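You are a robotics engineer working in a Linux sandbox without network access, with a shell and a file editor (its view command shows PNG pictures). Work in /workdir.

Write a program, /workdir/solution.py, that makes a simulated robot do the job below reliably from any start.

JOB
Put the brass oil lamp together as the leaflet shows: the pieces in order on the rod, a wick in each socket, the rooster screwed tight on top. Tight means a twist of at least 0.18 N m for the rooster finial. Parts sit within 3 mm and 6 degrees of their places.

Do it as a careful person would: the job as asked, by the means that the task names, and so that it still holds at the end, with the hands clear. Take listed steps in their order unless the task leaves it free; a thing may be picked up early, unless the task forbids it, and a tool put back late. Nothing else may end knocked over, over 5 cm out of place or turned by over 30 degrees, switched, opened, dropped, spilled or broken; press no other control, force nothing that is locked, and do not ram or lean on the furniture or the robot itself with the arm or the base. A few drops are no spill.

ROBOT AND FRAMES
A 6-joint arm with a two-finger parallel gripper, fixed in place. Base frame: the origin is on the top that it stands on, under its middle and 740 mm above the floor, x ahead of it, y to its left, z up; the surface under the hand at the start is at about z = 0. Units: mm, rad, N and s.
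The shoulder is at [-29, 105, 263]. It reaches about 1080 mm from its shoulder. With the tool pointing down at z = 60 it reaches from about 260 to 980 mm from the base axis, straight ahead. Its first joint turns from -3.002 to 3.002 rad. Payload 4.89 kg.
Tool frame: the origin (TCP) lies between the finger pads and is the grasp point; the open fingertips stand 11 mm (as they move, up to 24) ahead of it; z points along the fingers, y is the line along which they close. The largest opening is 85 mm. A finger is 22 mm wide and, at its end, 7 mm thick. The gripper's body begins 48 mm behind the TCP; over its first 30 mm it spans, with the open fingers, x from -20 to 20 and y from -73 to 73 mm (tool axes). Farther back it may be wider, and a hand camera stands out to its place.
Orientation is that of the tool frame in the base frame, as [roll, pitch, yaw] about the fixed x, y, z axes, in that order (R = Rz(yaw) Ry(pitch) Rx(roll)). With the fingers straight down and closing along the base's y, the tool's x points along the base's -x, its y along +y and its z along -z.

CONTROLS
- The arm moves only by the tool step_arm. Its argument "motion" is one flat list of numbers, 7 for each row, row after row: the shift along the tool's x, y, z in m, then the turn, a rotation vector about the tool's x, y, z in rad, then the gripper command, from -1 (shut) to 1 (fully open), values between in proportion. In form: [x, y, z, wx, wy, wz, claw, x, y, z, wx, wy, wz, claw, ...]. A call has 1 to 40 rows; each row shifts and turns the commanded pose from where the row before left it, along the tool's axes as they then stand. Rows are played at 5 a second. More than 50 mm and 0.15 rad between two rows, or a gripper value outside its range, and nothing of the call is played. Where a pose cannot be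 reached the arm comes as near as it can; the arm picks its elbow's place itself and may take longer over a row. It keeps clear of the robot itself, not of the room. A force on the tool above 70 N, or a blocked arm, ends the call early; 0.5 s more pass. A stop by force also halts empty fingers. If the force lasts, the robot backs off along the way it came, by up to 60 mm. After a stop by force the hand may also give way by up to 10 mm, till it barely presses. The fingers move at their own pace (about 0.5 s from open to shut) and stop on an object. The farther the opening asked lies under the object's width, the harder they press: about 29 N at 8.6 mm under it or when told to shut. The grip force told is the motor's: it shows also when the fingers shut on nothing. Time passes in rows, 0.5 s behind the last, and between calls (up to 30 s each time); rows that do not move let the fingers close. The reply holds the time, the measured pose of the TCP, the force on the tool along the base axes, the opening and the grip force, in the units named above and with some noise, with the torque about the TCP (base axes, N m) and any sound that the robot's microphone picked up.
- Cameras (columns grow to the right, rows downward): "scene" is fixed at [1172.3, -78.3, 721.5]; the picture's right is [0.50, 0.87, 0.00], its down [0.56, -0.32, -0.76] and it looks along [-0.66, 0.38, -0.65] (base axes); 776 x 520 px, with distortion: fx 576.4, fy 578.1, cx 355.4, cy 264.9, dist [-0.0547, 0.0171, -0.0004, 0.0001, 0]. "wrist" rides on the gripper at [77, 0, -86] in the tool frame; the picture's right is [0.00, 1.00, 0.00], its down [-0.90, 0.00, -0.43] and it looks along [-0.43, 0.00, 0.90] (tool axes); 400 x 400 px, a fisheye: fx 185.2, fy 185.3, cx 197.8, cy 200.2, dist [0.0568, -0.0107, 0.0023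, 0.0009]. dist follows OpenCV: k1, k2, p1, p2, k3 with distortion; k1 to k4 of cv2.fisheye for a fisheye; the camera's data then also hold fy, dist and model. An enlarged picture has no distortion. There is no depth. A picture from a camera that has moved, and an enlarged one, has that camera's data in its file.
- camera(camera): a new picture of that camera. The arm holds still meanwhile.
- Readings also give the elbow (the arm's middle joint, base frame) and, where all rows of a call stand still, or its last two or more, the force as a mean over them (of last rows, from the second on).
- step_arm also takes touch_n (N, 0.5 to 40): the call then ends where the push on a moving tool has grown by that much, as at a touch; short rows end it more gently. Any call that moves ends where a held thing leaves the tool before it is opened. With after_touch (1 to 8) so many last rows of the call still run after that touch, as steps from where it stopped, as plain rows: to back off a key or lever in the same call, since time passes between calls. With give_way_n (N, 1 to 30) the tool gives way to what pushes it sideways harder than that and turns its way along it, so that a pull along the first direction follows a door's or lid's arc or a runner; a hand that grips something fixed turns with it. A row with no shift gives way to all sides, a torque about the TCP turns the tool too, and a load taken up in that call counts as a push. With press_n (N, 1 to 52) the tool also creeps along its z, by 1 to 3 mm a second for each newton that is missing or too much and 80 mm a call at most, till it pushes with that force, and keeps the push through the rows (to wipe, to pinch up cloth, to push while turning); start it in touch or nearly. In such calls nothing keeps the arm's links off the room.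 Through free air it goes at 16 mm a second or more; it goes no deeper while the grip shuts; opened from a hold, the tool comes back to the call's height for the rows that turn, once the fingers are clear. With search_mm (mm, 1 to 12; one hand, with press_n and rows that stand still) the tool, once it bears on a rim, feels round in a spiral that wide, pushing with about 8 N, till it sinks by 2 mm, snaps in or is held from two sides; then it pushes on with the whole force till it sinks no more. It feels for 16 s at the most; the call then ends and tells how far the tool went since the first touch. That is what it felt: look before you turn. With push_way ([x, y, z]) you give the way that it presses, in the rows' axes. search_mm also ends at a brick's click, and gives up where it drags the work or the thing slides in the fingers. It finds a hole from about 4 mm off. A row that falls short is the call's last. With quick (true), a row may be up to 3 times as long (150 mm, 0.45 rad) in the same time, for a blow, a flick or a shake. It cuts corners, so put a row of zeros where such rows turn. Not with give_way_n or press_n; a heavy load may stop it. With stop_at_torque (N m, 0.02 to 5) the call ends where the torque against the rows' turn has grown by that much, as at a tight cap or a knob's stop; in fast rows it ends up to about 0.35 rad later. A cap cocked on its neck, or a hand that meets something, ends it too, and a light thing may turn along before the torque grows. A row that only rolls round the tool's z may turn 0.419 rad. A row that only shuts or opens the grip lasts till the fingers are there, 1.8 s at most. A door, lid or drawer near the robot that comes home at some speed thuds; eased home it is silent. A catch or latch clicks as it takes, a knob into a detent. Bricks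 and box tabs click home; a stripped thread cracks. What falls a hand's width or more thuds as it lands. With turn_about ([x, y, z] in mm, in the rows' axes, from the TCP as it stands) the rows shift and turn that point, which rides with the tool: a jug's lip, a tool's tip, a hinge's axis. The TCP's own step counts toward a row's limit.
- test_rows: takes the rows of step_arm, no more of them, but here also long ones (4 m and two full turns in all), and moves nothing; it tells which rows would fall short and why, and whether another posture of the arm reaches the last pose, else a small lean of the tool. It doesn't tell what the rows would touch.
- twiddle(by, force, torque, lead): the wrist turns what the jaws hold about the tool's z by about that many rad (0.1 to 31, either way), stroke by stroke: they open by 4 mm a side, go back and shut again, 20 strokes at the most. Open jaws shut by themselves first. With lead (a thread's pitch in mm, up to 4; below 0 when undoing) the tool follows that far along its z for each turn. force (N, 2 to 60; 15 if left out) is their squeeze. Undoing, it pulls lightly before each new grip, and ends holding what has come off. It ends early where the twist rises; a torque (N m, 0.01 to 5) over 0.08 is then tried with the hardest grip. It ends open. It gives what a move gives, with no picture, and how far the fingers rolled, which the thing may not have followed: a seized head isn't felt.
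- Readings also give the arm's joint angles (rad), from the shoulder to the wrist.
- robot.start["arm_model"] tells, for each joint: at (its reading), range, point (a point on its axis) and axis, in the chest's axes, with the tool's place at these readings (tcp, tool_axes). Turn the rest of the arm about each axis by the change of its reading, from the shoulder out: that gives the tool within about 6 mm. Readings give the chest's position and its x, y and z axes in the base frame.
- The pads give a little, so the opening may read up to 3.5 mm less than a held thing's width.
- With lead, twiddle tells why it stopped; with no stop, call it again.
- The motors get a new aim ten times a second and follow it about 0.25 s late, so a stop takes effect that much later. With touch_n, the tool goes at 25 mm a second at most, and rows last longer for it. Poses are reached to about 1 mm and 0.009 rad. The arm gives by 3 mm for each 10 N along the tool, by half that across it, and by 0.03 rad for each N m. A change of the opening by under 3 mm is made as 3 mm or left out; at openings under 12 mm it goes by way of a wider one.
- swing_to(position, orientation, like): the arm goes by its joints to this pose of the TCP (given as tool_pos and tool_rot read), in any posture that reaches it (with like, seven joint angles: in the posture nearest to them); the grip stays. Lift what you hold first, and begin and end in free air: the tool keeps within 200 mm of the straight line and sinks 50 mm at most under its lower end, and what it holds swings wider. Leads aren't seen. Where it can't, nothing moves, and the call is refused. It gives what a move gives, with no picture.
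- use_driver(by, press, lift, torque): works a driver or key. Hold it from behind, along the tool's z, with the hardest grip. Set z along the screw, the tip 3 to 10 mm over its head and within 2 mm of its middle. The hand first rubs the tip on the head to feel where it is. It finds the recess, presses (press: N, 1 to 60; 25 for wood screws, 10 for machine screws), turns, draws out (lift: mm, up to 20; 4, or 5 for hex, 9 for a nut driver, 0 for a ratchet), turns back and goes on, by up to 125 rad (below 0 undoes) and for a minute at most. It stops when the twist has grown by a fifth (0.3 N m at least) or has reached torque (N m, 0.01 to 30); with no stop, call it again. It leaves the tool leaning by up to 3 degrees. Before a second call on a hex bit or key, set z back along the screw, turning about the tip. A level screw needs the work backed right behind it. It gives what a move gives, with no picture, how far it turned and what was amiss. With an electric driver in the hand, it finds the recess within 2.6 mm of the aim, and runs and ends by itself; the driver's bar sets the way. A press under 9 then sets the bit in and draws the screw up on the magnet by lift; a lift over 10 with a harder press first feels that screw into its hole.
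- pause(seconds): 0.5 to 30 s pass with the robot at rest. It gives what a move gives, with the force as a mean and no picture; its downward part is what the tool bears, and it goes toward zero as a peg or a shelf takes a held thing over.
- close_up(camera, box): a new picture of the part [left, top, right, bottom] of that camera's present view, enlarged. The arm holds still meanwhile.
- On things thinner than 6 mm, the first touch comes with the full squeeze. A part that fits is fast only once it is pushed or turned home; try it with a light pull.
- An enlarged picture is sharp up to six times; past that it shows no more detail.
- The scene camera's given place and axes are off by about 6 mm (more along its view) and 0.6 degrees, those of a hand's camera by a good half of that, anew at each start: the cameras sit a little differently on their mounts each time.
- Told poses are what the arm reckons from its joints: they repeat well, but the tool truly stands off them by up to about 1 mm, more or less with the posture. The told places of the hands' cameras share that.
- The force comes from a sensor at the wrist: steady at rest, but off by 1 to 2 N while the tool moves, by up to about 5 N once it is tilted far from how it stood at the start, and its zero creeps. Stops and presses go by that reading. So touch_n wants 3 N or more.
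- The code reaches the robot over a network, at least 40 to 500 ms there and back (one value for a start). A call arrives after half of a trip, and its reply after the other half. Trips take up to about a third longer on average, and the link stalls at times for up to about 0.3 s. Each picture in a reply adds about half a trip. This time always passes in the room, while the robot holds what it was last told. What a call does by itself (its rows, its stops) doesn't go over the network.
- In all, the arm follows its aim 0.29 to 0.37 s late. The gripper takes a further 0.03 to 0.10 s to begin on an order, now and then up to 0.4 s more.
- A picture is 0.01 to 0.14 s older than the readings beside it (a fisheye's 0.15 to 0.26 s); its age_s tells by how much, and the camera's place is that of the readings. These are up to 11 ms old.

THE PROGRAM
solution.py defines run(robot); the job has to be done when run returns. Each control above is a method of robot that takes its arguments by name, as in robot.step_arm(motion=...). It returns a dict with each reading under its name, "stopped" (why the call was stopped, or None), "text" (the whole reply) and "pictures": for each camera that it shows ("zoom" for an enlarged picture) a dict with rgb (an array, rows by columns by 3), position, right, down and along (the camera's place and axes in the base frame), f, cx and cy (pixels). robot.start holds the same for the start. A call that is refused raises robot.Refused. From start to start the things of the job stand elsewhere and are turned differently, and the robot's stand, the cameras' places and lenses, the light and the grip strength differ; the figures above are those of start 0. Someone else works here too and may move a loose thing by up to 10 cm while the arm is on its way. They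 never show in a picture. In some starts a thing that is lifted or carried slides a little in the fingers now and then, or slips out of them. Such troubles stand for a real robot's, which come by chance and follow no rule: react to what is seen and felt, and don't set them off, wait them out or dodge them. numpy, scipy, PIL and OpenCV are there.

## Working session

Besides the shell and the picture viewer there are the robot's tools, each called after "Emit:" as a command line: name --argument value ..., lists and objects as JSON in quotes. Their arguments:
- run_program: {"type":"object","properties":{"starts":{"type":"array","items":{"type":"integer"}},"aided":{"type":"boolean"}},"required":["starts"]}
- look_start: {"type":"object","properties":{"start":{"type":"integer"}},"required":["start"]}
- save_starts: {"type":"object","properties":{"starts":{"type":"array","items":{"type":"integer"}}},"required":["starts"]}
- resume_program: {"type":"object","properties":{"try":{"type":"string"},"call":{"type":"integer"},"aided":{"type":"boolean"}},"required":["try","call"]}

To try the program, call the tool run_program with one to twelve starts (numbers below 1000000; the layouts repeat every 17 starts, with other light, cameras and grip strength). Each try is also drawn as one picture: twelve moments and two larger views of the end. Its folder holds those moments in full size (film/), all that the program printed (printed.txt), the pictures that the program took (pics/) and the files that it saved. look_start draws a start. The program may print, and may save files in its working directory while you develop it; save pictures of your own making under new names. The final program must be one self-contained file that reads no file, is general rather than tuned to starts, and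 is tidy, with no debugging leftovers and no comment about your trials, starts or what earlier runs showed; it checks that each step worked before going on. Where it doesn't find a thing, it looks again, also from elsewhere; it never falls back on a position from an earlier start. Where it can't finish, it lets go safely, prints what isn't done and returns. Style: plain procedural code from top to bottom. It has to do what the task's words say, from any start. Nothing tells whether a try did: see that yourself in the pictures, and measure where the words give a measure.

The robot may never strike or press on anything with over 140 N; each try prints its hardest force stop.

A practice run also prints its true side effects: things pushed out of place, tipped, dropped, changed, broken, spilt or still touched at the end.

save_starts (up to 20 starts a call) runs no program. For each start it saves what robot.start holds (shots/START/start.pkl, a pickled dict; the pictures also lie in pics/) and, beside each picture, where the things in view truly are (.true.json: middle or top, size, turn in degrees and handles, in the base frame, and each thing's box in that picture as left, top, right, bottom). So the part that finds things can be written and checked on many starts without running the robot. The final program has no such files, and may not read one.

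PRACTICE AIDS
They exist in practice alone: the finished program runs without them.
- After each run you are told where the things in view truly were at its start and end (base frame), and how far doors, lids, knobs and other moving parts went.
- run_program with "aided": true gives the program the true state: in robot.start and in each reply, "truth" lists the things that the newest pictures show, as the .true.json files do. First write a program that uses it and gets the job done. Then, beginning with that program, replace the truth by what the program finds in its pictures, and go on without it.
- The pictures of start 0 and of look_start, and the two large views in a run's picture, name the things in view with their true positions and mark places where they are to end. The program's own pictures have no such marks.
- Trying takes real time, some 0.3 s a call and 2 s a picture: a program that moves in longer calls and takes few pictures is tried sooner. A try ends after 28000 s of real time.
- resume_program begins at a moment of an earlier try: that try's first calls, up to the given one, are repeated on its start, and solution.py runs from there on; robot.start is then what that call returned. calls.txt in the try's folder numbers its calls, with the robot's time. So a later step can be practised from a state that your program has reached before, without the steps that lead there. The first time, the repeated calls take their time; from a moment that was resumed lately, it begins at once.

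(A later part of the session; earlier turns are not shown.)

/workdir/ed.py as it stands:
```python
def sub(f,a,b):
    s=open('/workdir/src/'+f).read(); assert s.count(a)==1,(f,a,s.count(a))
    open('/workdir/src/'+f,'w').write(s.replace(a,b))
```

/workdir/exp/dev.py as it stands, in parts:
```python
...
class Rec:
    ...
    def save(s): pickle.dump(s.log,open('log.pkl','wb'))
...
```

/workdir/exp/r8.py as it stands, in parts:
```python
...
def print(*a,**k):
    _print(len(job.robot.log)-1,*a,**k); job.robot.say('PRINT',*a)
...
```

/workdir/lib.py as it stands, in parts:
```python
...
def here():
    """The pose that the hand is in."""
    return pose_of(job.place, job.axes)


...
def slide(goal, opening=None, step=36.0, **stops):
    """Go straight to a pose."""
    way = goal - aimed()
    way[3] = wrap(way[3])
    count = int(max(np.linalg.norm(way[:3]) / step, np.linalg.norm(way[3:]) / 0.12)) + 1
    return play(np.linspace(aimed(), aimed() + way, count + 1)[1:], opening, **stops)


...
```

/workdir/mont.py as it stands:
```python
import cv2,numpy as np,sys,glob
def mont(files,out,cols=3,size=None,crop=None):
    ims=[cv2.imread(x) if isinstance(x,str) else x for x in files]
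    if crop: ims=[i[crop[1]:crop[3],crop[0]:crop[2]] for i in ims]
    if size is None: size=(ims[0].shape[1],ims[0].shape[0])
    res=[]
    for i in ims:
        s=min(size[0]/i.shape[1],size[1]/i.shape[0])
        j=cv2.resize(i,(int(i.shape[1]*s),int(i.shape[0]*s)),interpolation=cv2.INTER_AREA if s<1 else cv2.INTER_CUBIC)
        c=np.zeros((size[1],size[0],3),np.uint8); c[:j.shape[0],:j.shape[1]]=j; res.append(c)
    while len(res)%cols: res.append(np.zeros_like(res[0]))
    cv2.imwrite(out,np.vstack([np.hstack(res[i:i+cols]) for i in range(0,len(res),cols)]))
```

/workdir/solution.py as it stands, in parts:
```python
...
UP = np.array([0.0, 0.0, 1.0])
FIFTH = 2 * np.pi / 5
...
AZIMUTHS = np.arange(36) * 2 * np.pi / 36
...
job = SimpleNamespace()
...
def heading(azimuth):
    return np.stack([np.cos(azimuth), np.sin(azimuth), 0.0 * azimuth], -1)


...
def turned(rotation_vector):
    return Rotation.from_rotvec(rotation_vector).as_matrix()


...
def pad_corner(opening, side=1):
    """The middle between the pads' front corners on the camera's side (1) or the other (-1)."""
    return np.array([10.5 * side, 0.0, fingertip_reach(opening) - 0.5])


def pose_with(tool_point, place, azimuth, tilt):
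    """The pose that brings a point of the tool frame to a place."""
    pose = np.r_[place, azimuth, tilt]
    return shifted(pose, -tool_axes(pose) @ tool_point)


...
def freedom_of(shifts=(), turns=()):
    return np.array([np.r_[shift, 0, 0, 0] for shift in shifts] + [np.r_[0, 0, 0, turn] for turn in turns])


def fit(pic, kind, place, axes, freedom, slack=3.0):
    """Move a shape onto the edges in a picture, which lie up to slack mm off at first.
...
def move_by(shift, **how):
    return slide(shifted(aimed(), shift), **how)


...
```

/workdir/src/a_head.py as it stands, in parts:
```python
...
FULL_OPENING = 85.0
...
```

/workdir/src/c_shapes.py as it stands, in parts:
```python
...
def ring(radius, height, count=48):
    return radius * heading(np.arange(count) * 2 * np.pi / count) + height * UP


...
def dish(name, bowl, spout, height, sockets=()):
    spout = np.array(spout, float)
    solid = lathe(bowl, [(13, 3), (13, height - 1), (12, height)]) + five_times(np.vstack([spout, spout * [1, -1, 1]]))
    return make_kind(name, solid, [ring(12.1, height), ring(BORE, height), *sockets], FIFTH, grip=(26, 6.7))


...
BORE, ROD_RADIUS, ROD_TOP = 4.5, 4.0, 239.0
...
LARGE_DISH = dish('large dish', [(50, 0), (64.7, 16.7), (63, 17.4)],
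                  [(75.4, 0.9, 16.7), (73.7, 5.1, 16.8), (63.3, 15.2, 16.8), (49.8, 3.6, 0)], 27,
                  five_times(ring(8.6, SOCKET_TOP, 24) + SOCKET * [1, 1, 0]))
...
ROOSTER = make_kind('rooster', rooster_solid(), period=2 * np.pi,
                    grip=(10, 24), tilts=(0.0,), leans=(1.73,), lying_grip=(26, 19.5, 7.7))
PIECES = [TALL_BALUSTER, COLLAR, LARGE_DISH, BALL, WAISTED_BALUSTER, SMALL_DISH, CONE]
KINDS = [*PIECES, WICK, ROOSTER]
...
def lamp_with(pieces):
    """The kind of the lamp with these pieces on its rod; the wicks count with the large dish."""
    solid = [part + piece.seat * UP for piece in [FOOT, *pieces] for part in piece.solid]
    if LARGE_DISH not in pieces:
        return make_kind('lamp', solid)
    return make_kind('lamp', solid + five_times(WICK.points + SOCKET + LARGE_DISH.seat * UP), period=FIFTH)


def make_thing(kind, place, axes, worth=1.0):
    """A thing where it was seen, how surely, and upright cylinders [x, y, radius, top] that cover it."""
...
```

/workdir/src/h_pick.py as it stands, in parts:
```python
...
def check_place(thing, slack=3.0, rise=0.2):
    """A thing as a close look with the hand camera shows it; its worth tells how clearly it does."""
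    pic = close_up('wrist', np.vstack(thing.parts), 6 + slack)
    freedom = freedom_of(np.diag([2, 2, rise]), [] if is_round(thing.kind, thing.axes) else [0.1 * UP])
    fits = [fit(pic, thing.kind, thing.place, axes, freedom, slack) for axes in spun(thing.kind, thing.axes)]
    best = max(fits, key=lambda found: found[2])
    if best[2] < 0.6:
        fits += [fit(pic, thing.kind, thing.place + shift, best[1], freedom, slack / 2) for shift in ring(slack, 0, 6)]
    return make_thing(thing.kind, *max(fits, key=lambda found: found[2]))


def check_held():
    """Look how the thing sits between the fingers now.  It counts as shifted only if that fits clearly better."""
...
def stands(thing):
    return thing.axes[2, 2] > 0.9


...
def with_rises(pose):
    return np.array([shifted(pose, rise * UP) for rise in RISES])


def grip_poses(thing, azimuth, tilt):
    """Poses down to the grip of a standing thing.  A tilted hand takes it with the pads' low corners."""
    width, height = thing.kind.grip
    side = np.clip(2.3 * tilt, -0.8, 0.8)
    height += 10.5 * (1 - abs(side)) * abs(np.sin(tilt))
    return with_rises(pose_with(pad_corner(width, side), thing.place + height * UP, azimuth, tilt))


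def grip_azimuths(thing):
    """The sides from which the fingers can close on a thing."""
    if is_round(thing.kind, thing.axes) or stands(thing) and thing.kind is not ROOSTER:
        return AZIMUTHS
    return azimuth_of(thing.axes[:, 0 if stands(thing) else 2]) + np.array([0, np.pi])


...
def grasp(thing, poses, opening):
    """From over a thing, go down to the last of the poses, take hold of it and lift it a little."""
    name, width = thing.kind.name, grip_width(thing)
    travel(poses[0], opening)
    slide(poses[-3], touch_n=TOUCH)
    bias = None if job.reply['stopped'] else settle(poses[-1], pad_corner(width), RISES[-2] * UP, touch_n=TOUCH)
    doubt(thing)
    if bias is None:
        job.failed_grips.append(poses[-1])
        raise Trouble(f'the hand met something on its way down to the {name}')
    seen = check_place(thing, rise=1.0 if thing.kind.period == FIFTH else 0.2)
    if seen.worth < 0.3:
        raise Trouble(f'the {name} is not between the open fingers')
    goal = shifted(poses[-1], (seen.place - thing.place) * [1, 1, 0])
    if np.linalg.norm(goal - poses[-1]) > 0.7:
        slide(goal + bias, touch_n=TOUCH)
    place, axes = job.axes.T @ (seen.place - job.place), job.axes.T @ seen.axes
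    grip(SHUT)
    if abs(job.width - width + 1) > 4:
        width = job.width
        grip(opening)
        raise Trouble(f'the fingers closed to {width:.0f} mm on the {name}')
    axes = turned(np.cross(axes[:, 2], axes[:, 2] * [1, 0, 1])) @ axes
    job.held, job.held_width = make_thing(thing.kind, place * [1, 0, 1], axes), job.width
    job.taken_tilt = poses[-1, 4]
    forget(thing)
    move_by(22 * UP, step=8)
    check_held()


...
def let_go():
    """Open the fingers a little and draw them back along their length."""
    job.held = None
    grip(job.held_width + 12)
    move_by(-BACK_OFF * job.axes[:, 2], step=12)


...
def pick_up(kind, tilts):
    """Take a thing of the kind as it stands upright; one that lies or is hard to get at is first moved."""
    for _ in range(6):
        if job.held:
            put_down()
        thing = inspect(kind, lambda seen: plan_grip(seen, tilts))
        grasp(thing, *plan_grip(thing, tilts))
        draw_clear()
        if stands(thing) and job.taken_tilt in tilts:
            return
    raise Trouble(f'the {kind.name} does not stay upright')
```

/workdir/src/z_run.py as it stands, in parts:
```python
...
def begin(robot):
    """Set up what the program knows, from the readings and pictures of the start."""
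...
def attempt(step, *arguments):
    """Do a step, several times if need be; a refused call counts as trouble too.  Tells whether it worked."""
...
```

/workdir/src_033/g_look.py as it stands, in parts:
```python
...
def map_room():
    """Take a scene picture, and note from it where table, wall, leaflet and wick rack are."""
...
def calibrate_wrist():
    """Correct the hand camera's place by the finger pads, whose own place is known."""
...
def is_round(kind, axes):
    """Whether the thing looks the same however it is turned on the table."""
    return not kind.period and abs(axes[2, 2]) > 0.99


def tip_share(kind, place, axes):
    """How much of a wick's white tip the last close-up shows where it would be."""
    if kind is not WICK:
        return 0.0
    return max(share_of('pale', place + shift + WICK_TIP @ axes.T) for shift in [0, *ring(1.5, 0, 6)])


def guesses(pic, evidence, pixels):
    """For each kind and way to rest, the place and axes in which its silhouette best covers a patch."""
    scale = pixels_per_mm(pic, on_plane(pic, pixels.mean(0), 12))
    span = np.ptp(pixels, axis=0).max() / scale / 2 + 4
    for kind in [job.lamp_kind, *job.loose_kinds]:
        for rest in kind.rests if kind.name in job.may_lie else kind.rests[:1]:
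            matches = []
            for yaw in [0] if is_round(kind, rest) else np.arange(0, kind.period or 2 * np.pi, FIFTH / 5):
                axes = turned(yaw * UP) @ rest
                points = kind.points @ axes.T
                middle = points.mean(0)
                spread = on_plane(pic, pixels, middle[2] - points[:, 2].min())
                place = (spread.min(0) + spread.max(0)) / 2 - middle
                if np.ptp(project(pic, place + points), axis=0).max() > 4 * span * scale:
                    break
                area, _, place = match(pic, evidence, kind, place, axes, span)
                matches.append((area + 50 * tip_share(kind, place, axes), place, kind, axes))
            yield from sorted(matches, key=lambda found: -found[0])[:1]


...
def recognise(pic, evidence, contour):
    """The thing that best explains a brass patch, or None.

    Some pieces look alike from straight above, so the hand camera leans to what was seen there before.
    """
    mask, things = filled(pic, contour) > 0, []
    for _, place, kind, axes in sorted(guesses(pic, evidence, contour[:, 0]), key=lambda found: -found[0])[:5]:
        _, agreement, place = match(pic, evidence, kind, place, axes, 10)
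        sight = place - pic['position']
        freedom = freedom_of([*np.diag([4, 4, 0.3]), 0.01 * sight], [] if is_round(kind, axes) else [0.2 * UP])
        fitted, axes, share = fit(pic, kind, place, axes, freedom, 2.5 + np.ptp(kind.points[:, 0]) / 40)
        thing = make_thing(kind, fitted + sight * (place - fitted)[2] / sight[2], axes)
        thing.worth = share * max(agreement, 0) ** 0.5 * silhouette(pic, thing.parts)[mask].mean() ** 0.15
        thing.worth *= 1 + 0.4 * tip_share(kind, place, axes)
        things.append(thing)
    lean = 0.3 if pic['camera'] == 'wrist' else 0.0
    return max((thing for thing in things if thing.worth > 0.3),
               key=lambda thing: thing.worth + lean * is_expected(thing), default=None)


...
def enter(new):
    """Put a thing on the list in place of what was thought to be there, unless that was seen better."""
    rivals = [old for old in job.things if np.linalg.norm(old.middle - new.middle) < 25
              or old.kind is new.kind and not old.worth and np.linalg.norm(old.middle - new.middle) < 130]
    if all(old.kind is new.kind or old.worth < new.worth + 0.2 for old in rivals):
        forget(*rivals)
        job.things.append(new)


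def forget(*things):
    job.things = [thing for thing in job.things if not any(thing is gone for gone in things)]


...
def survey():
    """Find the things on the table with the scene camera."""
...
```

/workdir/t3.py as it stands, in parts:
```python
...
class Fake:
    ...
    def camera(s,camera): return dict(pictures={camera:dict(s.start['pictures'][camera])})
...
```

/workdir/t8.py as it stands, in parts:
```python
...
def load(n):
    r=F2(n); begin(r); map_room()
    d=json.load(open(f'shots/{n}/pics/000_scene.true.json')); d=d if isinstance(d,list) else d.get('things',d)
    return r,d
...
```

View /workdir/runs/035_start2021/film.png

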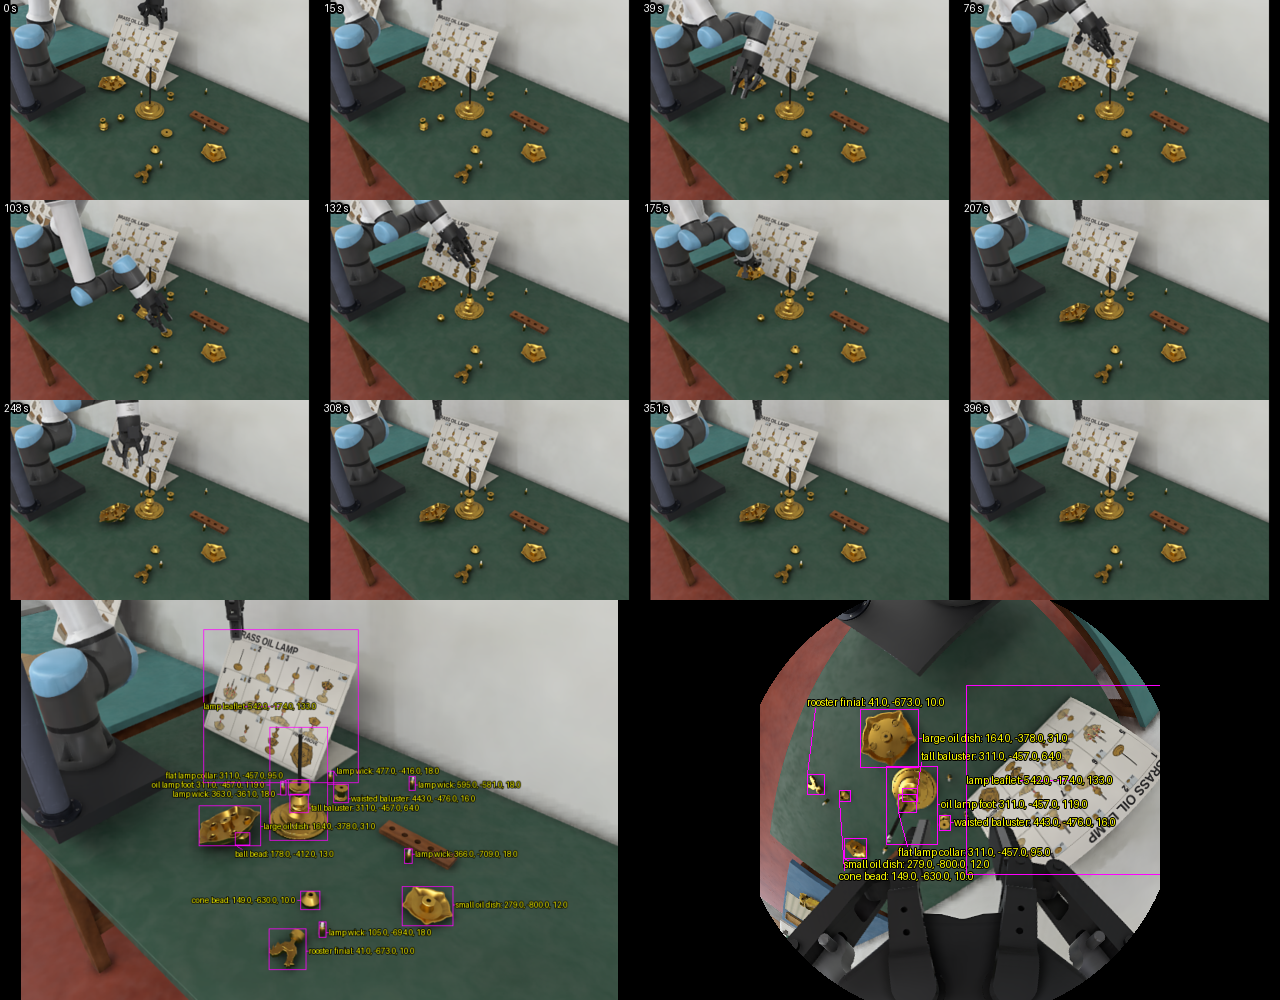

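```bash
cd /workdir && sed -n 80,150p runs/035_start2021/calls.txt | cut -c1-60 | paste - - - - ; ls runs/035_start2021/pics | grep png | tr '\n' ' '
```

```text
80 121.9 s close_up	81 124.5 s step_arm	82 126.1 s step_arm	83 127.8 s step_arm
84 129.1 s step_arm	85 131.5 s step_arm	86 138.1 s step_arm	87 140.2 s step_arm
88 141.6 s step_arm	89 143.6 s step_arm	90 143.7 s close_up	91 147.3 s step_arm
92 147.3 s close_up	93 155.7 s step_arm	94 160.2 s step_arm	95 162.2 s step_arm
96 163.7 s step_arm	97 165.1 s step_arm	98 166.4 s step_arm	99 166.5 s close_up
100 168.2 s step_arm	101 169.6 s step_arm	102 171.4 s step_arm	103 171.4 s close_up
104 175.4 s step_arm	105 184.2 s step_arm	106 185.6 s step_arm	107 188.3 s step_arm
108 193.5 s step_arm	109 193.6 s camera	110 193.8 s close_up	111 195.1 s close_up
112 195.9 s close_up	113 196.6 s close_up	114 197.2 s close_up	115 198.0 s close_up
116 198.2 s close_up	117 200.1 s step_arm	118 200.2 s camera	119 200.4 s close_up
120 201.6 s close_up	121 202.5 s close_up	122 203.1 s close_up	123 203.7 s close_up
124 204.8 s close_up	125 205.0 s close_up	126 206.5 s step_arm	127 206.6 s camera
128 206.9 s close_up	129 208.9 s close_up	130 210.3 s close_up	131 211.4 s close_up
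132 212.5 s close_up	133 214.0 s close_up	134 214.7 s close_up	135 218.5 s step_arm
136 218.6 s close_up	137 225.8 s step_arm	138 225.9 s close_up	139 235.1 s step_arm
140 235.2 s camera	141 235.4 s close_up	142 237.4 s close_up	143 238.7 s close_up
144 239.7 s close_up	145 241.4 s close_up	146 243.1 s close_up	147 243.7 s close_up
148 248.1 s step_arm	149 248.2 s close_up	150 254.5 s step_arm	
000_scene.png 000_wrist.png 002_scene.png 004_scene.png 005_zoom.png 006_zoom.png 007_zoom.png 008_zoom.png 009_zoom.png 011_zoom.png 012_zoom.png 013_zoom.png 014_zoom.png 015_zoom.png 016_zoom.png 019_zoom.png 020_scene.png 022_scene.png 023_zoom.png 024_zoom.png 025_zoom.png 026_zoom.png 027_zoom.png 029_zoom.png 030_zoom.png 031_zoom.png 032_zoom.png 033_zoom.png 036_zoom.png 045_zoom.png 049_zoom.png 052_zoom.png 054_zoom.png 056_zoom.png 057_zoom.png 071_zoom.png 073_zoom.png 083_zoom.png 087_zoom.png 090_zoom.png 092_zoom.png 094_zoom.png 095_zoom.png 108_zoom.png 110_zoom.png 119_zoom.png 123_zoom.png 131_scene.png 132_zoom.png 133_zoom.png 134_zoom.png 135_zoom.png 136_zoom.png 137_zoom.png 138_zoom.png 140_scene.png 141_zoom.png 142_zoom.png 143_zoom.png 144_zoom.png 145_zoom.png 146_zoom.png 147_zoom.png 149_scene.png 150_zoom.png 151_zoom.png 152_zoom.png 153_zoom.png 154_zoom.png 155_zoom.png 156_zoom.png 159_zoom.png 161_zoom.png 164_scene.png 165_zoom.png 166_zoom.png 167_zoom.png 168_zoom.png 169_zoom.png 170_zoom.png 171_zoom.png 174_zoom.png 176_zoom.png 186_scene.png 187_zoom.png 188_zoom.png 189_zoom.png 190_zoom.png 191_zoom.png 192_zoom.png 193_zoom.png 195_zoom.png 199_scene.png 200_zoom.png 201_zoom.png 202_zoom.png 203_zoom.png 204_zoom.png 205_zoom.png 206_zoom.png 208_zoom.png 212_scene.png 213_zoom.png 214_zoom.png 215_zoom.png 216_zoom.png 217_zoom.png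 218_zoom.png 219_zoom.png 221_zoom.png 225_scene.png 226_zoom.png 227_zoom.png 228_zoom.png 229_zoom.png 230_zoom.png 231_zoom.png 232_zoom.png 234_zoom.png 238_scene.png 239_zoom.png 240_zoom.png 241_zoom.png 242_zoom.png 243_zoom.png 244_zoom.png 245_zoom.png 247_zoom.png 
```

```bash
cd /workdir && python3 - <<'E'
from mont import *
d='runs/035_start2021/pics/'
ims=[cv2.imread(d+f'{n:03d}_zoom.png') for n in (110,119,123,132,159,161,174,176)]
ims=[i[::-1,::-1].copy() if i.shape[0]==400 else i for i in ims]
mont(ims,'v/a.png',4,(390,390))
E
```

```text
(no output)
```

View /workdir/v/a.png

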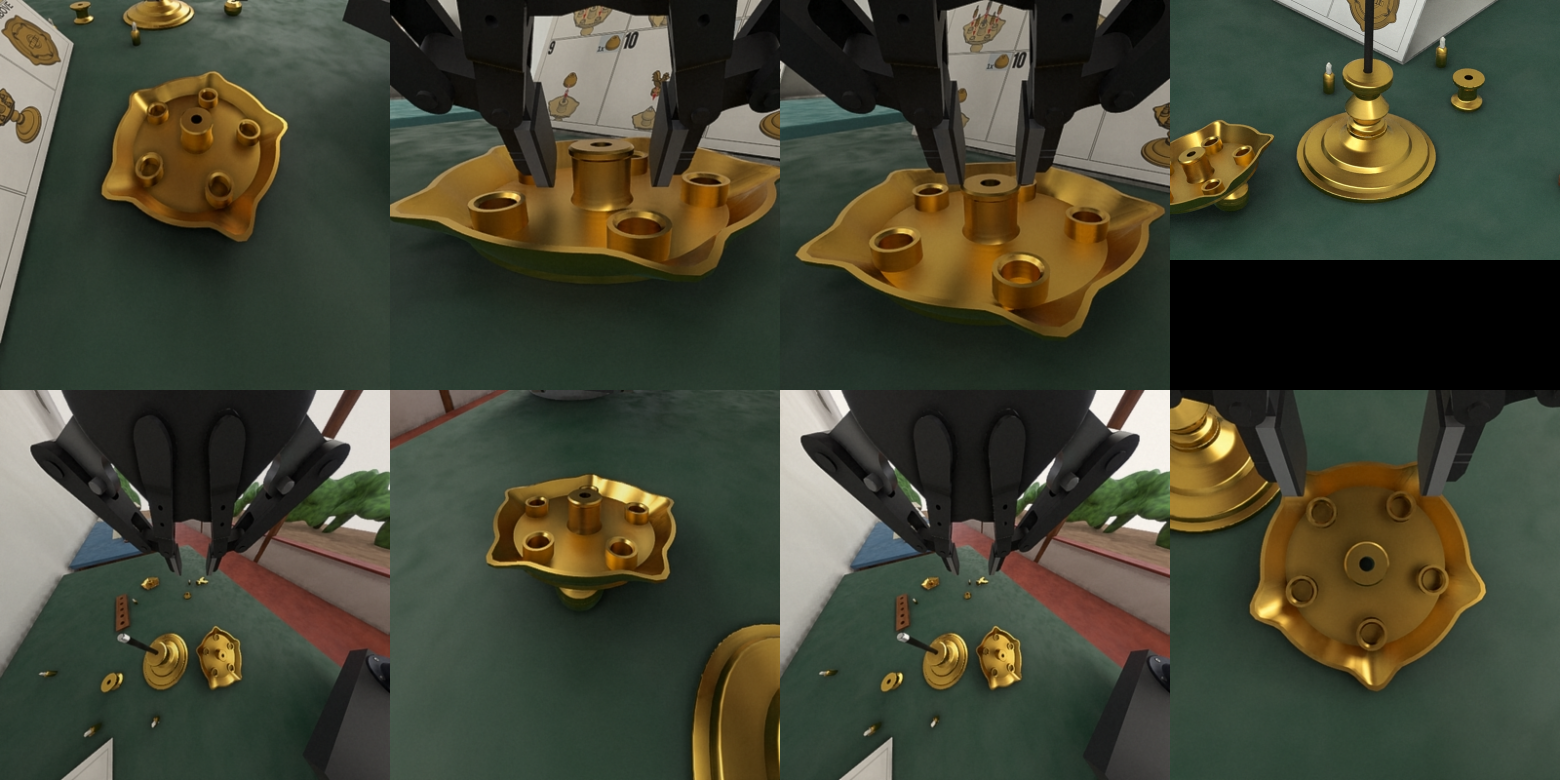

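```bash
cd /workdir && cat slips.py; python3 slips.py 2>&1 | cut -c1-170 | tail -60; grep -h "slipped\|does not sit\|shifted" runs/03[0-5]_*/printed.txt | sed 's/^[0-9]* //' | sort | uniq -c; ls -d runs/03[0-5]_* | wc -l
```

```text
import sys,glob,pickle,numpy as np,re
for run in sorted(sum([glob.glob(f'runs/{a}_*') for a in sys.argv[1:]],[])):
    try: L=pickle.load(open(run+'/log.pkl','rb'))
    except Exception: continue
    T=open(run+'/trace.txt').read().split('\n')
    for j,l in enumerate(T):
        m=re.match(r'(\d+) PRINT Trouble: the (.*) (has slipped|does not sit)',l)
        if m:
            i=int(m[1]); key=m[2].split()[0] if m[2]!='flat collar' else 'collar'
            g=max(k for k in range(j) if 'grip<grasp' in T[k]); gi=int(T[g].split()[0])
            tg=L[gi][2]['time_s']; 
            ii=max(k for k in range(i+1) if 'tool_pos' in L[k][2]); o=L[ii][2]
            who=[x for x in T if x.startswith(f'{ii} step_arm')][0].split()[2]
            land=None; foot=None
            for k in range(len(L)):
                for t in L[k][2].get('truth',[]) or []:
                    if 'foot' in t['name'] and k<=i: foot=t['centre']
                    if key in t['name'] and i<k<=i+6 and key!='wick': land=t
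            print(run[5:],i,m[2],m[3],'dt',round(o['time_s']-tg,1),who,'at',np.round(o['tool_pos']),'w0',L[gi][2]['gripper_width'],'ff',L[gi][2]['finger_force'],'land',land and (land['centre'],land['tilt'],round(np.hypot(land['centre'][0]-foot[0],land['centre'][1]-foot[1]))))
      1 Trouble: the ball bead has slipped out of the fingers.
      3 Trouble: the cone bead has slipped out of the fingers.
      1 Trouble: the flat collar has slipped out of the fingers.
      1 Trouble: the large dish does not sit in the fingers as it should.
      1 Trouble: the large dish has slipped out of the fingers.
      4 Trouble: the rooster has shifted between the fingers.
      4 Trouble: the rooster has slipped out of the fingers.
      2 Trouble: the small dish has slipped out of the fingers.
      2 Trouble: the tall baluster has slipped out of the fingers.
      1 Trouble: the waisted baluster does not sit in the fingers as it should.
      1 Trouble: the waisted baluster has slipped out of the fingers.
57
```

```bash
cd /workdir && python3 slips.py 02? 03? 2>&1 | cut -c1-190 | tail -50; du -sh runs; df -h /workdir | tail -1
```

```text
023_start2 381 rooster has slipped dt 1.5 grasp<pick_up at [493. 219.  50.] w0 26.1 ff 21.9 land ([498.0, 218.0, 10.0], 99, 137)
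023_start2 523 rooster does not sit dt 60.4 put_down<recover at [476. 238.  90.] w0 9.9 ff 21.3 land ([451.0, 261.0, 10.0], 99, 90)
025_start15 29 tall baluster has slipped dt 1.3 grasp<pick_up at [ 105. -394.   84.] w0 21.1 ff 22.7 land ([96.0, -395.0, 24.0], 0, 224)
025_start2 404 rooster has slipped dt 4.0 travel<start_rooster at [551. 235. 200.] w0 9.9 ff 21.8 land ([494.0, 238.0, 10.0], 99, 116)
025_start8 341 cone bead has slipped dt 1.4 grasp<pick_up at [ 250. -361.   48.] w0 33.9 ff 39.5 land ([230.0, -378.0, 10.0], 0, 178)
025_start9 275 waisted baluster has slipped dt 3.7 travel<thread_on at [680.  43. 126.] w0 29.6 ff 40.7 land ([747.0, -25.0, 15.0], 90, 453)
025_start9 315 waisted baluster has slipped dt 1.8 grasp<pick_up at [743. -31.  52.] w0 29.6 ff 41.1 land ([728.0, -39.0, 15.0], 90, 457)
029_start1007 293 waisted baluster does not sit dt 2.3 grasp<pick_up at [ 868. -231.   48.] w0 30.8 ff 44.3 land ([720.0, -358.0, 16.0], 0, 205)
029_start1007 373 cone bead has slipped dt 1.2 grasp<pick_up at [572. -64.  48.] w0 34.0 ff 45.0 land ([601.0, -67.0, 10.0], 0, 117)
029_start1007 403 cone bead has slipped dt 1.3 grasp<pick_up at [598. -72.  49.] w0 33.2 ff 44.5 land ([601.0, -68.0, 10.0], 0, 116)
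029_start1007 448 cone bead has slipped dt 1.4 grasp<pick_up at [ 400. -192.   49.] w0 33.7 ff 44.8 land ([400.0, -200.0, 10.0], 0, 214)
029_start1013 52 tall baluster has slipped dt 3.4 travel<thread_on at [803.  22. 174.] w0 21.1 ff 37.2 land ([817.0, 60.0, 24.0], 0, 240)
029_start1013 80 tall baluster has slipped dt 3.3 travel<thread_on at [801.  18. 183.] w0 22.2 ff 36.3 land ([806.0, -2.0, 17.0], 107, 177)
029_start1013 456 wick does not sit dt 1.7 grasp<pick_up at [ 551. -184.   49.] w0 12.1 ff 36.5 land None
029_start1013 677 cone bead has slipped dt 3.4 travel<thread_on at [800. -66. 167.] w0 35.9 ff 36.8 land ([797.0, -74.0, 10.0], 0, 105)
029_start1016 293 ball bead has slipped dt 5.2 travel<thread_on at [270. 409. 246.] w0 31.5 ff 44.0 land ([204.0, 414.0, 13.0], 0, 80)
029_start1016 433 cone bead has slipped dt 4.6 travel<thread_on at [-61. 383. 148.] w0 33.2 ff 44.7 land ([-117.0, 421.0, 10.0], 180, 344)
029_start1016 911 cone bead has slipped dt 1.6 grasp<pick_up at [295. 309.  51.] w0 33.6 ff 44.5 land ([291.0, 323.0, 10.0], 180, 187)
029_start1016 971 cone bead has slipped dt 1.2 grasp<pick_up at [334. 264.  49.] w0 34.0 ff 44.2 land None
029_start1016 1117 cone bead has slipped dt 1.9 grasp<pick_up at [298. 268.  52.] w0 33.2 ff 45.0 land ([290.0, 277.0, 10.0], 180, 230)
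029_start1019 374 cone bead has slipped dt 1.1 grasp<pick_up at [166. 304.  47.] w0 34.1 ff 33.5 land ([184.0, 303.0, 10.0], 0, 282)
031_start1011 342 small dish has slipped dt 4.7 travel<thread_on at [ 262. -885.  119.] w0 23.2 ff 33.7 land ([244.0, -922.0, 12.0], 0, 465)
032_start1012 45 tall baluster has slipped dt 4.3 send<travel at [477. 189. 190.] w0 22.8 ff 28.9 land ([511.0, 164.0, 17.0], 107, 204)
032_start1012 73 tall baluster has slipped dt 4.6 send<travel at [466. 205. 103.] w0 38.8 ff 28.6 land ([460.0, 167.0, 24.0], 0, 210)
032_start1012 368 waisted baluster does not sit dt 2.0 send<move_by at [693. -11.  48.] w0 29.6 ff 28.7 land ([678.0, 1.0, 16.0], 0, 399)
032_start1012 419 small dish has slipped dt 1.7 send<move_by at [826. 284.  54.] w0 24.8 ff 28.9 land ([832.0, 288.0, 12.0], 0, 320)
032_start1031 491 cone bead has slipped dt 65.0 send<travel at [438.  58. 348.] w0 33.2 ff 39.7 land ([444.0, 15.0, 10.0], 0, 283)
032_start1031 832 cone bead has slipped dt 113.3 send<travel at [468. 367. 158.] w0 33.2 ff 39.8 land ([459.0, 351.0, 10.0], 0, 153)
033_start1026 257 ball bead has slipped dt 2.4 grasp<pick_up at [245. 441.  51.] w0 33.1 ff 38.5 land ([240.0, 450.0, 13.0], 0, 129)
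033_start1031 372 cone bead has slipped dt 4.1 travel<thread_on at [510. 275. 200.] w0 35.2 ff 39.3 land ([505.0, 402.0, 10.0], 0, 234)
033_start1036 76 flat collar has slipped dt 4.8 travel<thread_on at [453. 450. 159.] w0 45.5 ff 30.7 land ([464.0, 453.0, 7.0], 0, 265)
20G	runs
/dev/vda        252G   22G   60G  27% /
```

```bash
cd /workdir && python3 - <<'E'
import json,glob,re
from mont import *
d='runs/035_start30011/pics/'
rows=[]
for f in sorted(glob.glob(d+'*_zoom.json')):
    n=int(re.findall(r'(\d+)_zoom',f)[0]); j=json.load(open(f))
    if 100<n<290: rows.append((n,round(j.get('f') or j.get('fx')),[round(v) for v in j['position']]))
print(rows)
E
```

```text
[(111, 1019, [136, 402, 164]), (114, 232, [112, 323, 172]), (126, 2461, [1168, 951, 894]), (127, 4133, [1168, 951, 894]), (128, 3352, [1168, 951, 894]), (129, 4206, [1168, 951, 894]), (130, 4196, [1168, 951, 894]), (131, 4163, [1168, 951, 894]), (134, 234, [-50, 341, 173]), (142, 297, [-53, 343, 52]), (146, 297, [-53, 342, 74]), (149, 296, [132, 434, 333]), (151, 1005, [162, 425, 304]), (153, 987, [100, 441, 303]), (154, 296, [100, 441, 303]), (163, 296, [135, 430, 333]), (165, 996, [166, 425, 301]), (167, 975, [105, 439, 301]), (168, 296, [105, 439, 301]), (177, 296, [135, 433, 331]), (179, 982, [166, 426, 301]), (182, 978, [104, 440, 300]), (183, 296, [104, 440, 300]), (191, 296, [134, 433, 331]), (194, 982, [165, 426, 301]), (196, 995, [103, 441, 301]), (197, 296, [103, 441, 301]), (206, 296, [134, 433, 332]), (208, 982, [165, 426, 301]), (210, 978, [102, 440, 301]), (211, 296, [102, 440, 301]), (220, 296, [133, 432, 331]), (222, 982, [166, 425, 300]), (224, 977, [103, 439, 300]), (225, 296, [103, 439, 300]), (236, 296, [212, 320, 85]), (243, 234, [213, 318, 172]), (250, 298, [209, 323, 53]), (255, 296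, [211, 322, 73]), (257, 296, [134, 433, 331]), (259, 983, [166, 425, 301]), (261, 987, [104, 440, 301]), (262, 296, [104, 440, 301]), (273, 383, [125, 406, 187]), (276, 300, [84, 752, 212]), (283, 1068, [82, 754, 92]), (286, 1064, [82, 754, 115])]
```

```bash
cd /workdir && python3 - <<'E'
from mont import *
d='runs/035_start30011/pics/'
ims=[cv2.imread(d+f'{n:03d}_zoom.png') for n in (114,134,142,146,149,154,168,225,250,255,262,261)]
ims=[i[::-1,::-1].copy() if i.shape[0]==400 else i for i in ims]
mont(ims,'v/a.png',4,(390,390))
E
```

```text
(no output)
```

View /workdir/v/a.png

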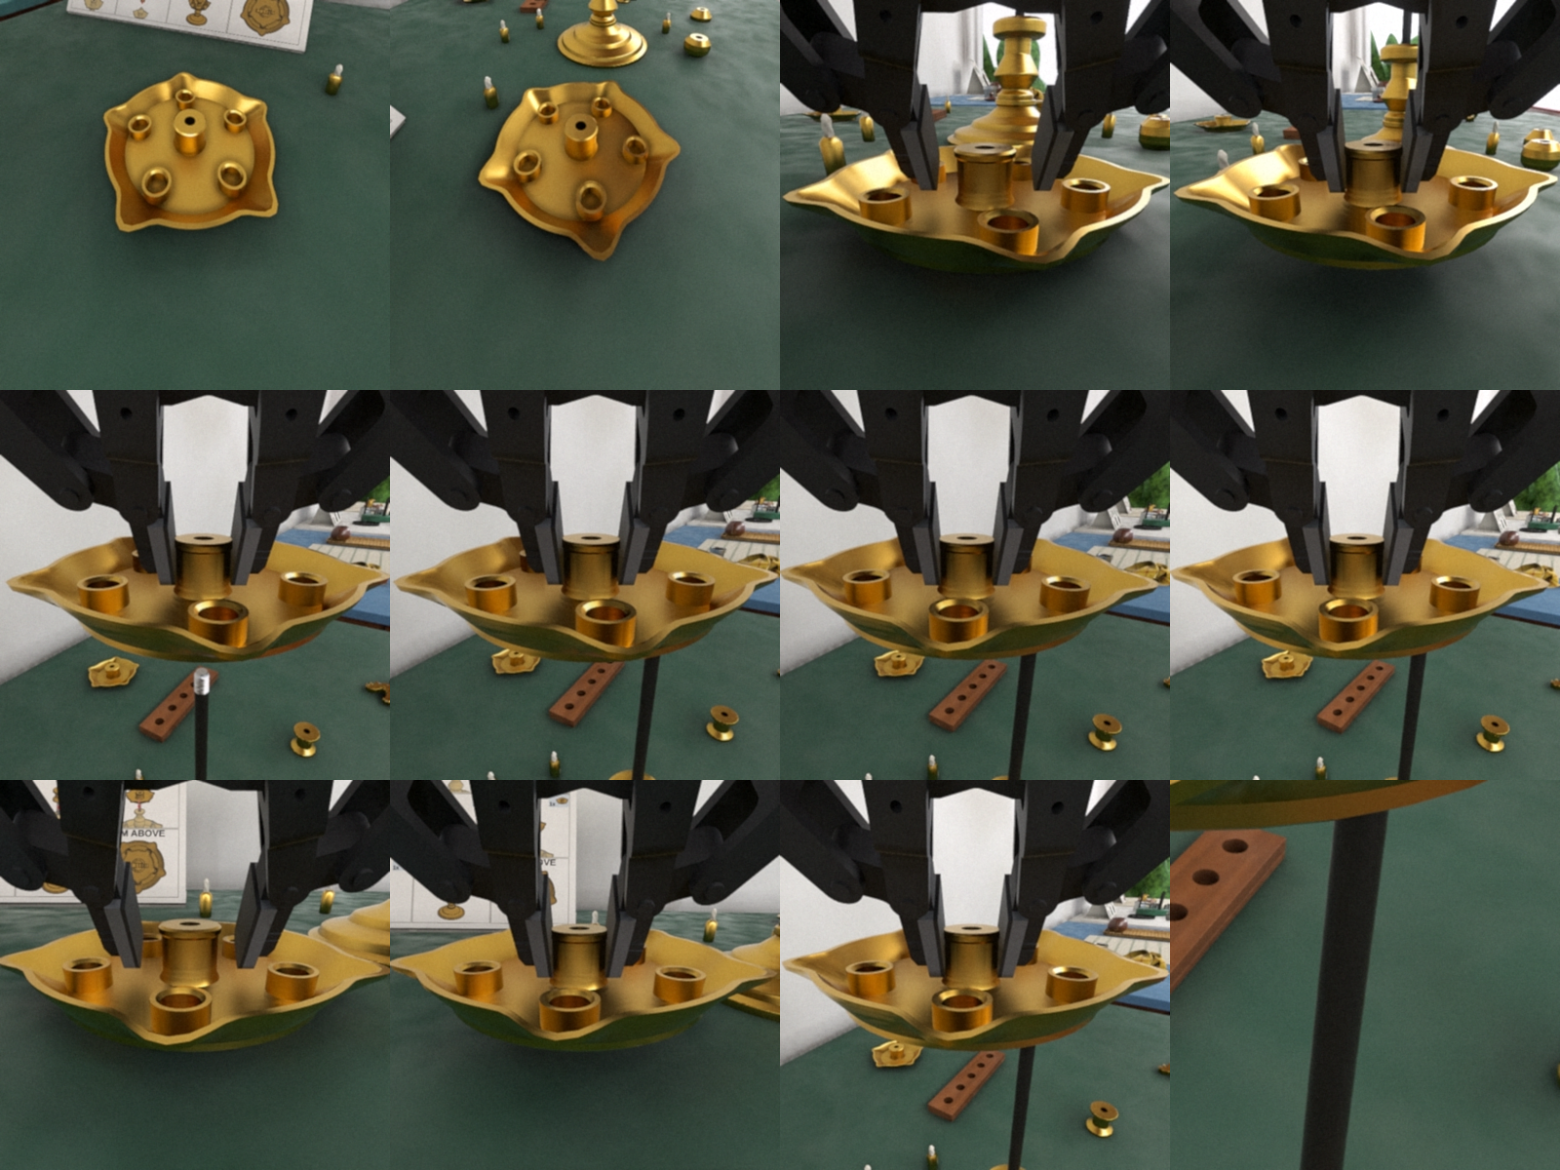

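```bash
cd /workdir && cp -r src src_035 && cp solution.py v/sol_035.py && python3 - <<'E'
from ed import sub
# put back
sub('h_pick.py', """    job.taken_tilt = poses[-1, 4]
    forget(thing)
    move_by(22 * UP, step=8)
    check_held()
""", """    job.taken_tilt = poses[-1, 4] - (lean_toward(thing, poses[-1, 3]) if stands(thing) else 0)
    move_by(22 * UP, step=8)
    try:
        check_held()
    except Trouble:
        move_by(-23 * UP, step=1.5, touch_n=4)
        let_go()
        raise
    forget(thing)
""")
sub('h_pick.py', """take hold of it and lift it a little.\"\"\"""", """take hold of it and lift it a little.

    If it then hangs badly in the fingers, it is set straight back.
    \"\"\"""")
sub('h_pick.py', """    return thing.axes[2, 2] > 0.9
""", """    return thing.axes[2, 2] > 0.75


def lean_toward(thing, azimuth):
    \"\"\"The angle by which a standing thing leans toward an azimuth; a dish does when it rests on something.\"\"\"
    return np.arcsin(heading(azimuth) @ thing.axes[:, 2])
""")
sub('h_pick.py', """    return with_rises(pose_with(pad_corner(width, side), thing.place + height * UP, azimuth, tilt))
""", """    corner = thing.place + height * thing.axes[:, 2]
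    return with_rises(pose_with(pad_corner(width, side), corner, azimuth, tilt + lean_toward(thing, azimuth)))
""")
sub('h_pick.py', """    if is_round(thing.kind, thing.axes) or stands(thing) and thing.kind is not ROOSTER:
        return AZIMUTHS
""", """    if is_round(thing.kind, thing.axes) or stands(thing) and thing.kind is not ROOSTER:
        return AZIMUTHS[np.abs(lean_toward(thing, AZIMUTHS + np.pi / 2)) < 0.065]
""")
sub('h_pick.py', """        if stands(thing) and job.taken_tilt in tilts:
""", """        if stands(thing) and np.isclose(tilts, job.taken_tilt).any():
""")
sub('h_pick.py', """    freedom = freedom_of(np.diag([2, 2, rise]), [] if is_round(thing.kind, thing.axes) else [0.1 * UP])
""", """    freedom = freedom_of(np.diag([2, 2, rise]), 0.1 * free_turns(thing.kind, thing.axes))
""")
sub('g_look.py', """def tip_share(""", """def is_propped(kind, axes):
    \"\"\"Whether it is a dish that leans on something.\"\"\"
    return kind.period == FIFTH and axes[2, 2] < 0.99999


def free_turns(kind, axes):
    \"\"\"The axes round which a resting thing can be seen to have turned.\"\"\"
    return np.eye(3)[0 if is_propped(kind, axes) else 3 if is_round(kind, axes) else 2:]


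def tip_share(""")
sub('g_look.py', """            matches = []
            for yaw in [0] if is_round(kind, rest) else np.arange(0, kind.period or 2 * np.pi, FIFTH / 5):
""", """            matches, period = [], FIFTH if kind.period == FIFTH and not is_propped(kind, rest) else 2 * np.pi
            for yaw in [0] if is_round(kind, rest) else np.arange(0, period, FIFTH / 5):
""")
sub('g_look.py', """        freedom = freedom_of([*np.diag([4, 4, 0.3]), 0.01 * sight], [] if is_round(kind, axes) else [0.2 * UP])
        fitted, axes, share = fit(pic, kind, place, axes, freedom, 2.5 + np.ptp(kind.points[:, 0]) / 40)
        thing = make_thing(kind, fitted + sight * (place - fitted)[2] / sight[2], axes)
""", """        freedom = freedom_of([*np.diag([4, 4, 0.3]), 0.01 * sight], 0.2 * free_turns(kind, axes))
        fitted, axes, share = fit(pic, kind, place, axes, freedom, 2.5 + np.ptp(kind.points[:, 0]) / 40)
        thing = make_thing(kind, fitted - sight * (fitted[2] + (kind.points @ axes[2]).min()) / sight[2], axes)
""")
sub('c_shapes.py', """[ring(12.1, height), ring(BORE, height), *sockets], FIFTH, grip=(26, 6.7))""",
"""[ring(12.1, height), ring(BORE, height), *sockets], FIFTH,
                     grip=(26, 6.7), leans=(0.2, 0.45))""")
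E
./build.sh; sed -n 1,60p t15.py; cat rp.py | head -60
```

```text
1835 solution.py
# replay the recognition on the logged close-ups; compare with the truth
from rp import *
import lib,collections,sys,os
NAMES={'lamp':'oil lamp foot','tall baluster':'tall baluster','flat collar':'flat lamp collar','large dish':'large oil dish','ball bead':'ball bead','waisted baluster':'waisted baluster','small dish':'small oil dish','cone bead':'cone bead','wick':'lamp wick','rooster':'rooster finial'}
res=collections.defaultdict(list); wrong=[]
for run in sorted(glob.glob('runs/03[12]_*'))[int(sys.argv[1])::2]:
    name=run[5:]; cks=sorted(glob.glob(run+'/ck_*.pkl'))
    calls=sorted({int(l.split()[0]) for l in open(run+'/trace.txt') if ' rec ' in l})
    L=Log(name,cks[1]); last=None
    for i in calls[::2]:
        ck=max([c for c in cks[1:] if int(c[-8:-4])<=i],default=cks[1])
        if ck!=last:
            vars(job).update(pickle.load(open(ck,'rb'))[0]); last=ck
            K={k.name:k for k in KINDS}; job.loose_kinds=[K[k.name] for k in job.loose_kinds]; n=len(KINDS)-len(job.loose_kinds); job.lamp_kind=lamp_with(PIECES[:n]) if n else FOOT
        job.things=[]; job.held=None
        p=L.pic(i); take_stock(p); T=L.L[i][2].get('truth',[])
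        for t in job.things:
            d=min([np.linalg.norm(np.array(u['centre'][:2])-t.middle[:2]) for u in T if u['name']==NAMES[t.kind.name]],default=999)
            if d<35: res[p['camera'],t.kind.name].append(t.worth)
            else: wrong.append((name,i,t.kind.name,round(t.worth,2),round(d)))
for k in sorted(res): v=np.sort(res[k]); print(k,len(v),v[:4].round(2),np.median(v).round(2))
print(wrong)
# replay helpers
import pickle,sys,glob
from t3 import *
from mont import mont
np.set_printoptions(precision=2,suppress=True,linewidth=200)
class Log:
    def __init__(s,run,ck=None):
        s.L=pickle.load(open(f'runs/{run}/log.pkl','rb'))
        cks=sorted(glob.glob(f'runs/{run}/ck_*.pkl')); s.d=pickle.load(open(ck or cks[0],'rb'))[0]; vars(job).update(s.d)
    def pic(s,i):
        k,o=s.L[i][1:]
        for j in range(i,-1,-1):
            if 'tool_pos' in s.L[j][2]: note(s.L[j][2]); break
        pic=dict(o['pictures']['zoom'])
        if k['camera']=='wrist':
            job.axes = Rotation.from_matrix(camera_axes(pic) @ job.told_axes.T).as_matrix()
            job.place = pic['position'] - job.axes @ job.told_place
        job.table_hues=getattr(job,'table_hues',{'scene':[],'wrist':[]}); job.scene_turn=getattr(job,'scene_turn',np.eye(3))
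        job.view=prepared(pic,k['camera']); return job.view
def show(pic,kind,place,axes):
    im=np.ascontiguousarray(pic['rgb'][...,::-1]).copy()
    for P,N,b in visible_edges(pic,kind,place,axes):
        for u,v in project(pic,P).round().astype(int): im[v,u]=(255,0,255)
    return im[::-1,::-1] if pic['camera']=='wrist' else im
```

```bash
cd /workdir && python3 - <<'E'
from ed import sub
sub('h_pick.py', "    return thing.axes[2, 2] > 0.75\n", "    return thing.axes[2, 2] > 0.9 or is_propped(thing.kind, thing.axes)\n")
sub('h_pick.py', """    \"\"\"The angle by which a standing thing leans toward an azimuth; a dish does when it rests on something.\"\"\"
    return np.arcsin(heading(azimuth) @ thing.axes[:, 2])
""", """    \"\"\"The angle by which a propped dish leans toward an azimuth; 0 for other things.\"\"\"
    return np.arcsin(heading(azimuth) @ thing.axes[:, 2] * is_propped(thing.kind, thing.axes))
""")
sub('h_pick.py', "(lean_toward(thing, poses[-1, 3]) if stands(thing) else 0)", "lean_toward(thing, poses[-1, 3])")
sub('g_look.py', """    if all(old.kind is new.kind or old.worth < new.worth + 0.2 for old in rivals):
""", """    if is_propped(new.kind, new.axes):
        rivals = [old for old in rivals if old.kind.period == FIFTH]
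    if all(old.kind is new.kind or old.worth < new.worth + 0.2 for old in rivals):
""")
E
./build.sh
cat > exp/r10.py <<'E'
# resume with N pieces on the rod (cfg), finishing the listed steps only
def run(robot):
    st=dict(robot.start)
    r=robot.pause(seconds=0.5); st.update({k:v for k,v in r.items() if k!='pictures'}); st['pictures']=robot.camera(camera='wrist')['pictures']
    robot=Rec(robot); robot.start=st
    try:
        begin(robot); job.opening=job.width
        job.lamp_kind=lamp_with(PIECES[:2]); job.loose_kinds=[k for k in KINDS if k not in PIECES[:2]]
        job.may_lie.add('large dish')
        slide(np.r_[job.place[:2], 400, here()[3:]], FULL_OPENING); map_room(); survey(); print('cal',calibrate_wrist())
        for t in job.things: print(t.kind.name,t.place.round(1),t.axes[:,2].round(2),round(t.worth,2))
        print(attempt(mount,LARGE_DISH))
    finally: robot.save()
E
./build.sh exp/dev.py exp/r10.py
```

```text
1837 solution.py
1896 solution.py
```

Emit:
resume_program --try "035_start2021" --call 108 --aided true

```text
start 2021: the program ran to its end; ended at 269 s after 44 calls; force stops 0; side effects: none; picture: runs/036_start2021/film.png
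truly, at the start (base frame, mm): oil lamp foot middle [311.0, -459.0, 119.0], turned 91.0 degrees; tall baluster middle [97.0, -395.0, 24.0], turned -8.0 degrees; flat lamp collar middle [246.0, -609.0, 7.0], turned -168.0 degrees; large oil dish middle [337.0, -179.0, 14.0], turned 109.0 degrees; ball bead middle [178.0, -412.0, 13.0], turned -52.0 degrees; waisted baluster middle [443.0, -476.0, 16.0], turned -101.0 degrees; small oil dish middle [279.0, -800.0, 12.0], turned -136.0 degrees; cone bead middle [149.0, -630.0, 10.0], turned -19.0 degrees; lamp wick middle [477.0, -416.0, 18.0], turned 149.0 degrees; lamp wick middle [105.0, -694.0, 18.0], turned 92.0 degrees; lamp wick middle [363.0, -361.0, 18.0], turned 135.0 degrees; lamp wick middle [595.0, -581.0, 18.0], turned 74.0 degrees; lamp wick middle [366.0, -709.0, 18.0], turned -149.0 degrees; rooster finial middle [41.0, -673.0, 10.0], turned -81.0 degrees; lamp leaflet middle [542.0, -174.0, 133.0], turned -89.0 degrees
truly, at the end (base frame, mm): oil lamp foot middle [311.0, -457.0, 119.0], turned 91.0 degrees; tall baluster middle [311.0, -457.0, 64.0], turned 88.0 degrees; large oil dish middle [317.0, -457.0, 115.0], turned 90.0 degrees; ball bead middle [178.0, -412.0, 13.0], turned -52.0 degrees; waisted baluster middle [443.0, -476.0, 16.0], turned -101.0 degrees; small oil dish middle [279.0, -800.0, 12.0], turned -136.0 degrees; cone bead middle [149.0, -630.0, 10.0], turned -19.0 degrees; lamp wick middle [477.0, -416.0, 18.0], turned 149.0 degrees; lamp wick middle [105.0, -694.0, 18.0], turned 92.0 degrees; lamp wick middle [363.0, -361.0, 18.0], turned 135.0 degrees; lamp wick middle [595.0, -581.0, 18.0], turned 74.0 degrees; lamp wick middle [366.0, -709.0, 18.0], turned -149.0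 degrees; rooster finial middle [41.0, -673.0, 10.0], turned -81.0 degrees; wick rack middle [420.0, -700.0, 7.0], turned -90.0 degrees; lamp leaflet middle [542.0, -174.0, 133.0], turned -89.0 degrees
cal True
lamp [ 299.  -459.9    0. ] [0. 0. 1.] 0.68
waisted baluster [ 428.4 -479.1    0. ] [0. 0. 1.] 0.88
wick [ 462.  -419.6    0. ] [0. 0. 1.] 0.91
large dish [ 161.  -383.5   17.2] [-0.08  0.34  0.94] 0.53
wick [ 350.1 -364.     0. ] [0. 0. 1.] 0.96
small dish [ 268.4 -802.2   -0. ] [0. 0. 1.] 0.9
rooster [  63.1 -669.6   15.3] [-0.98 -0.16 -0.16] 0.59
cone bead [ 138.6 -631.1    0. ] [0. 0. 1.] 0.86
wick [  94.9 -694.2    0. ] [0. 0. 1.] 0.81
wick [ 351.2 -710.2    0. ] [0. 0. 1.] 0.98
wick [ 575.1 -584.2    0. ] [0. 0. 1.] 1.01
True
```

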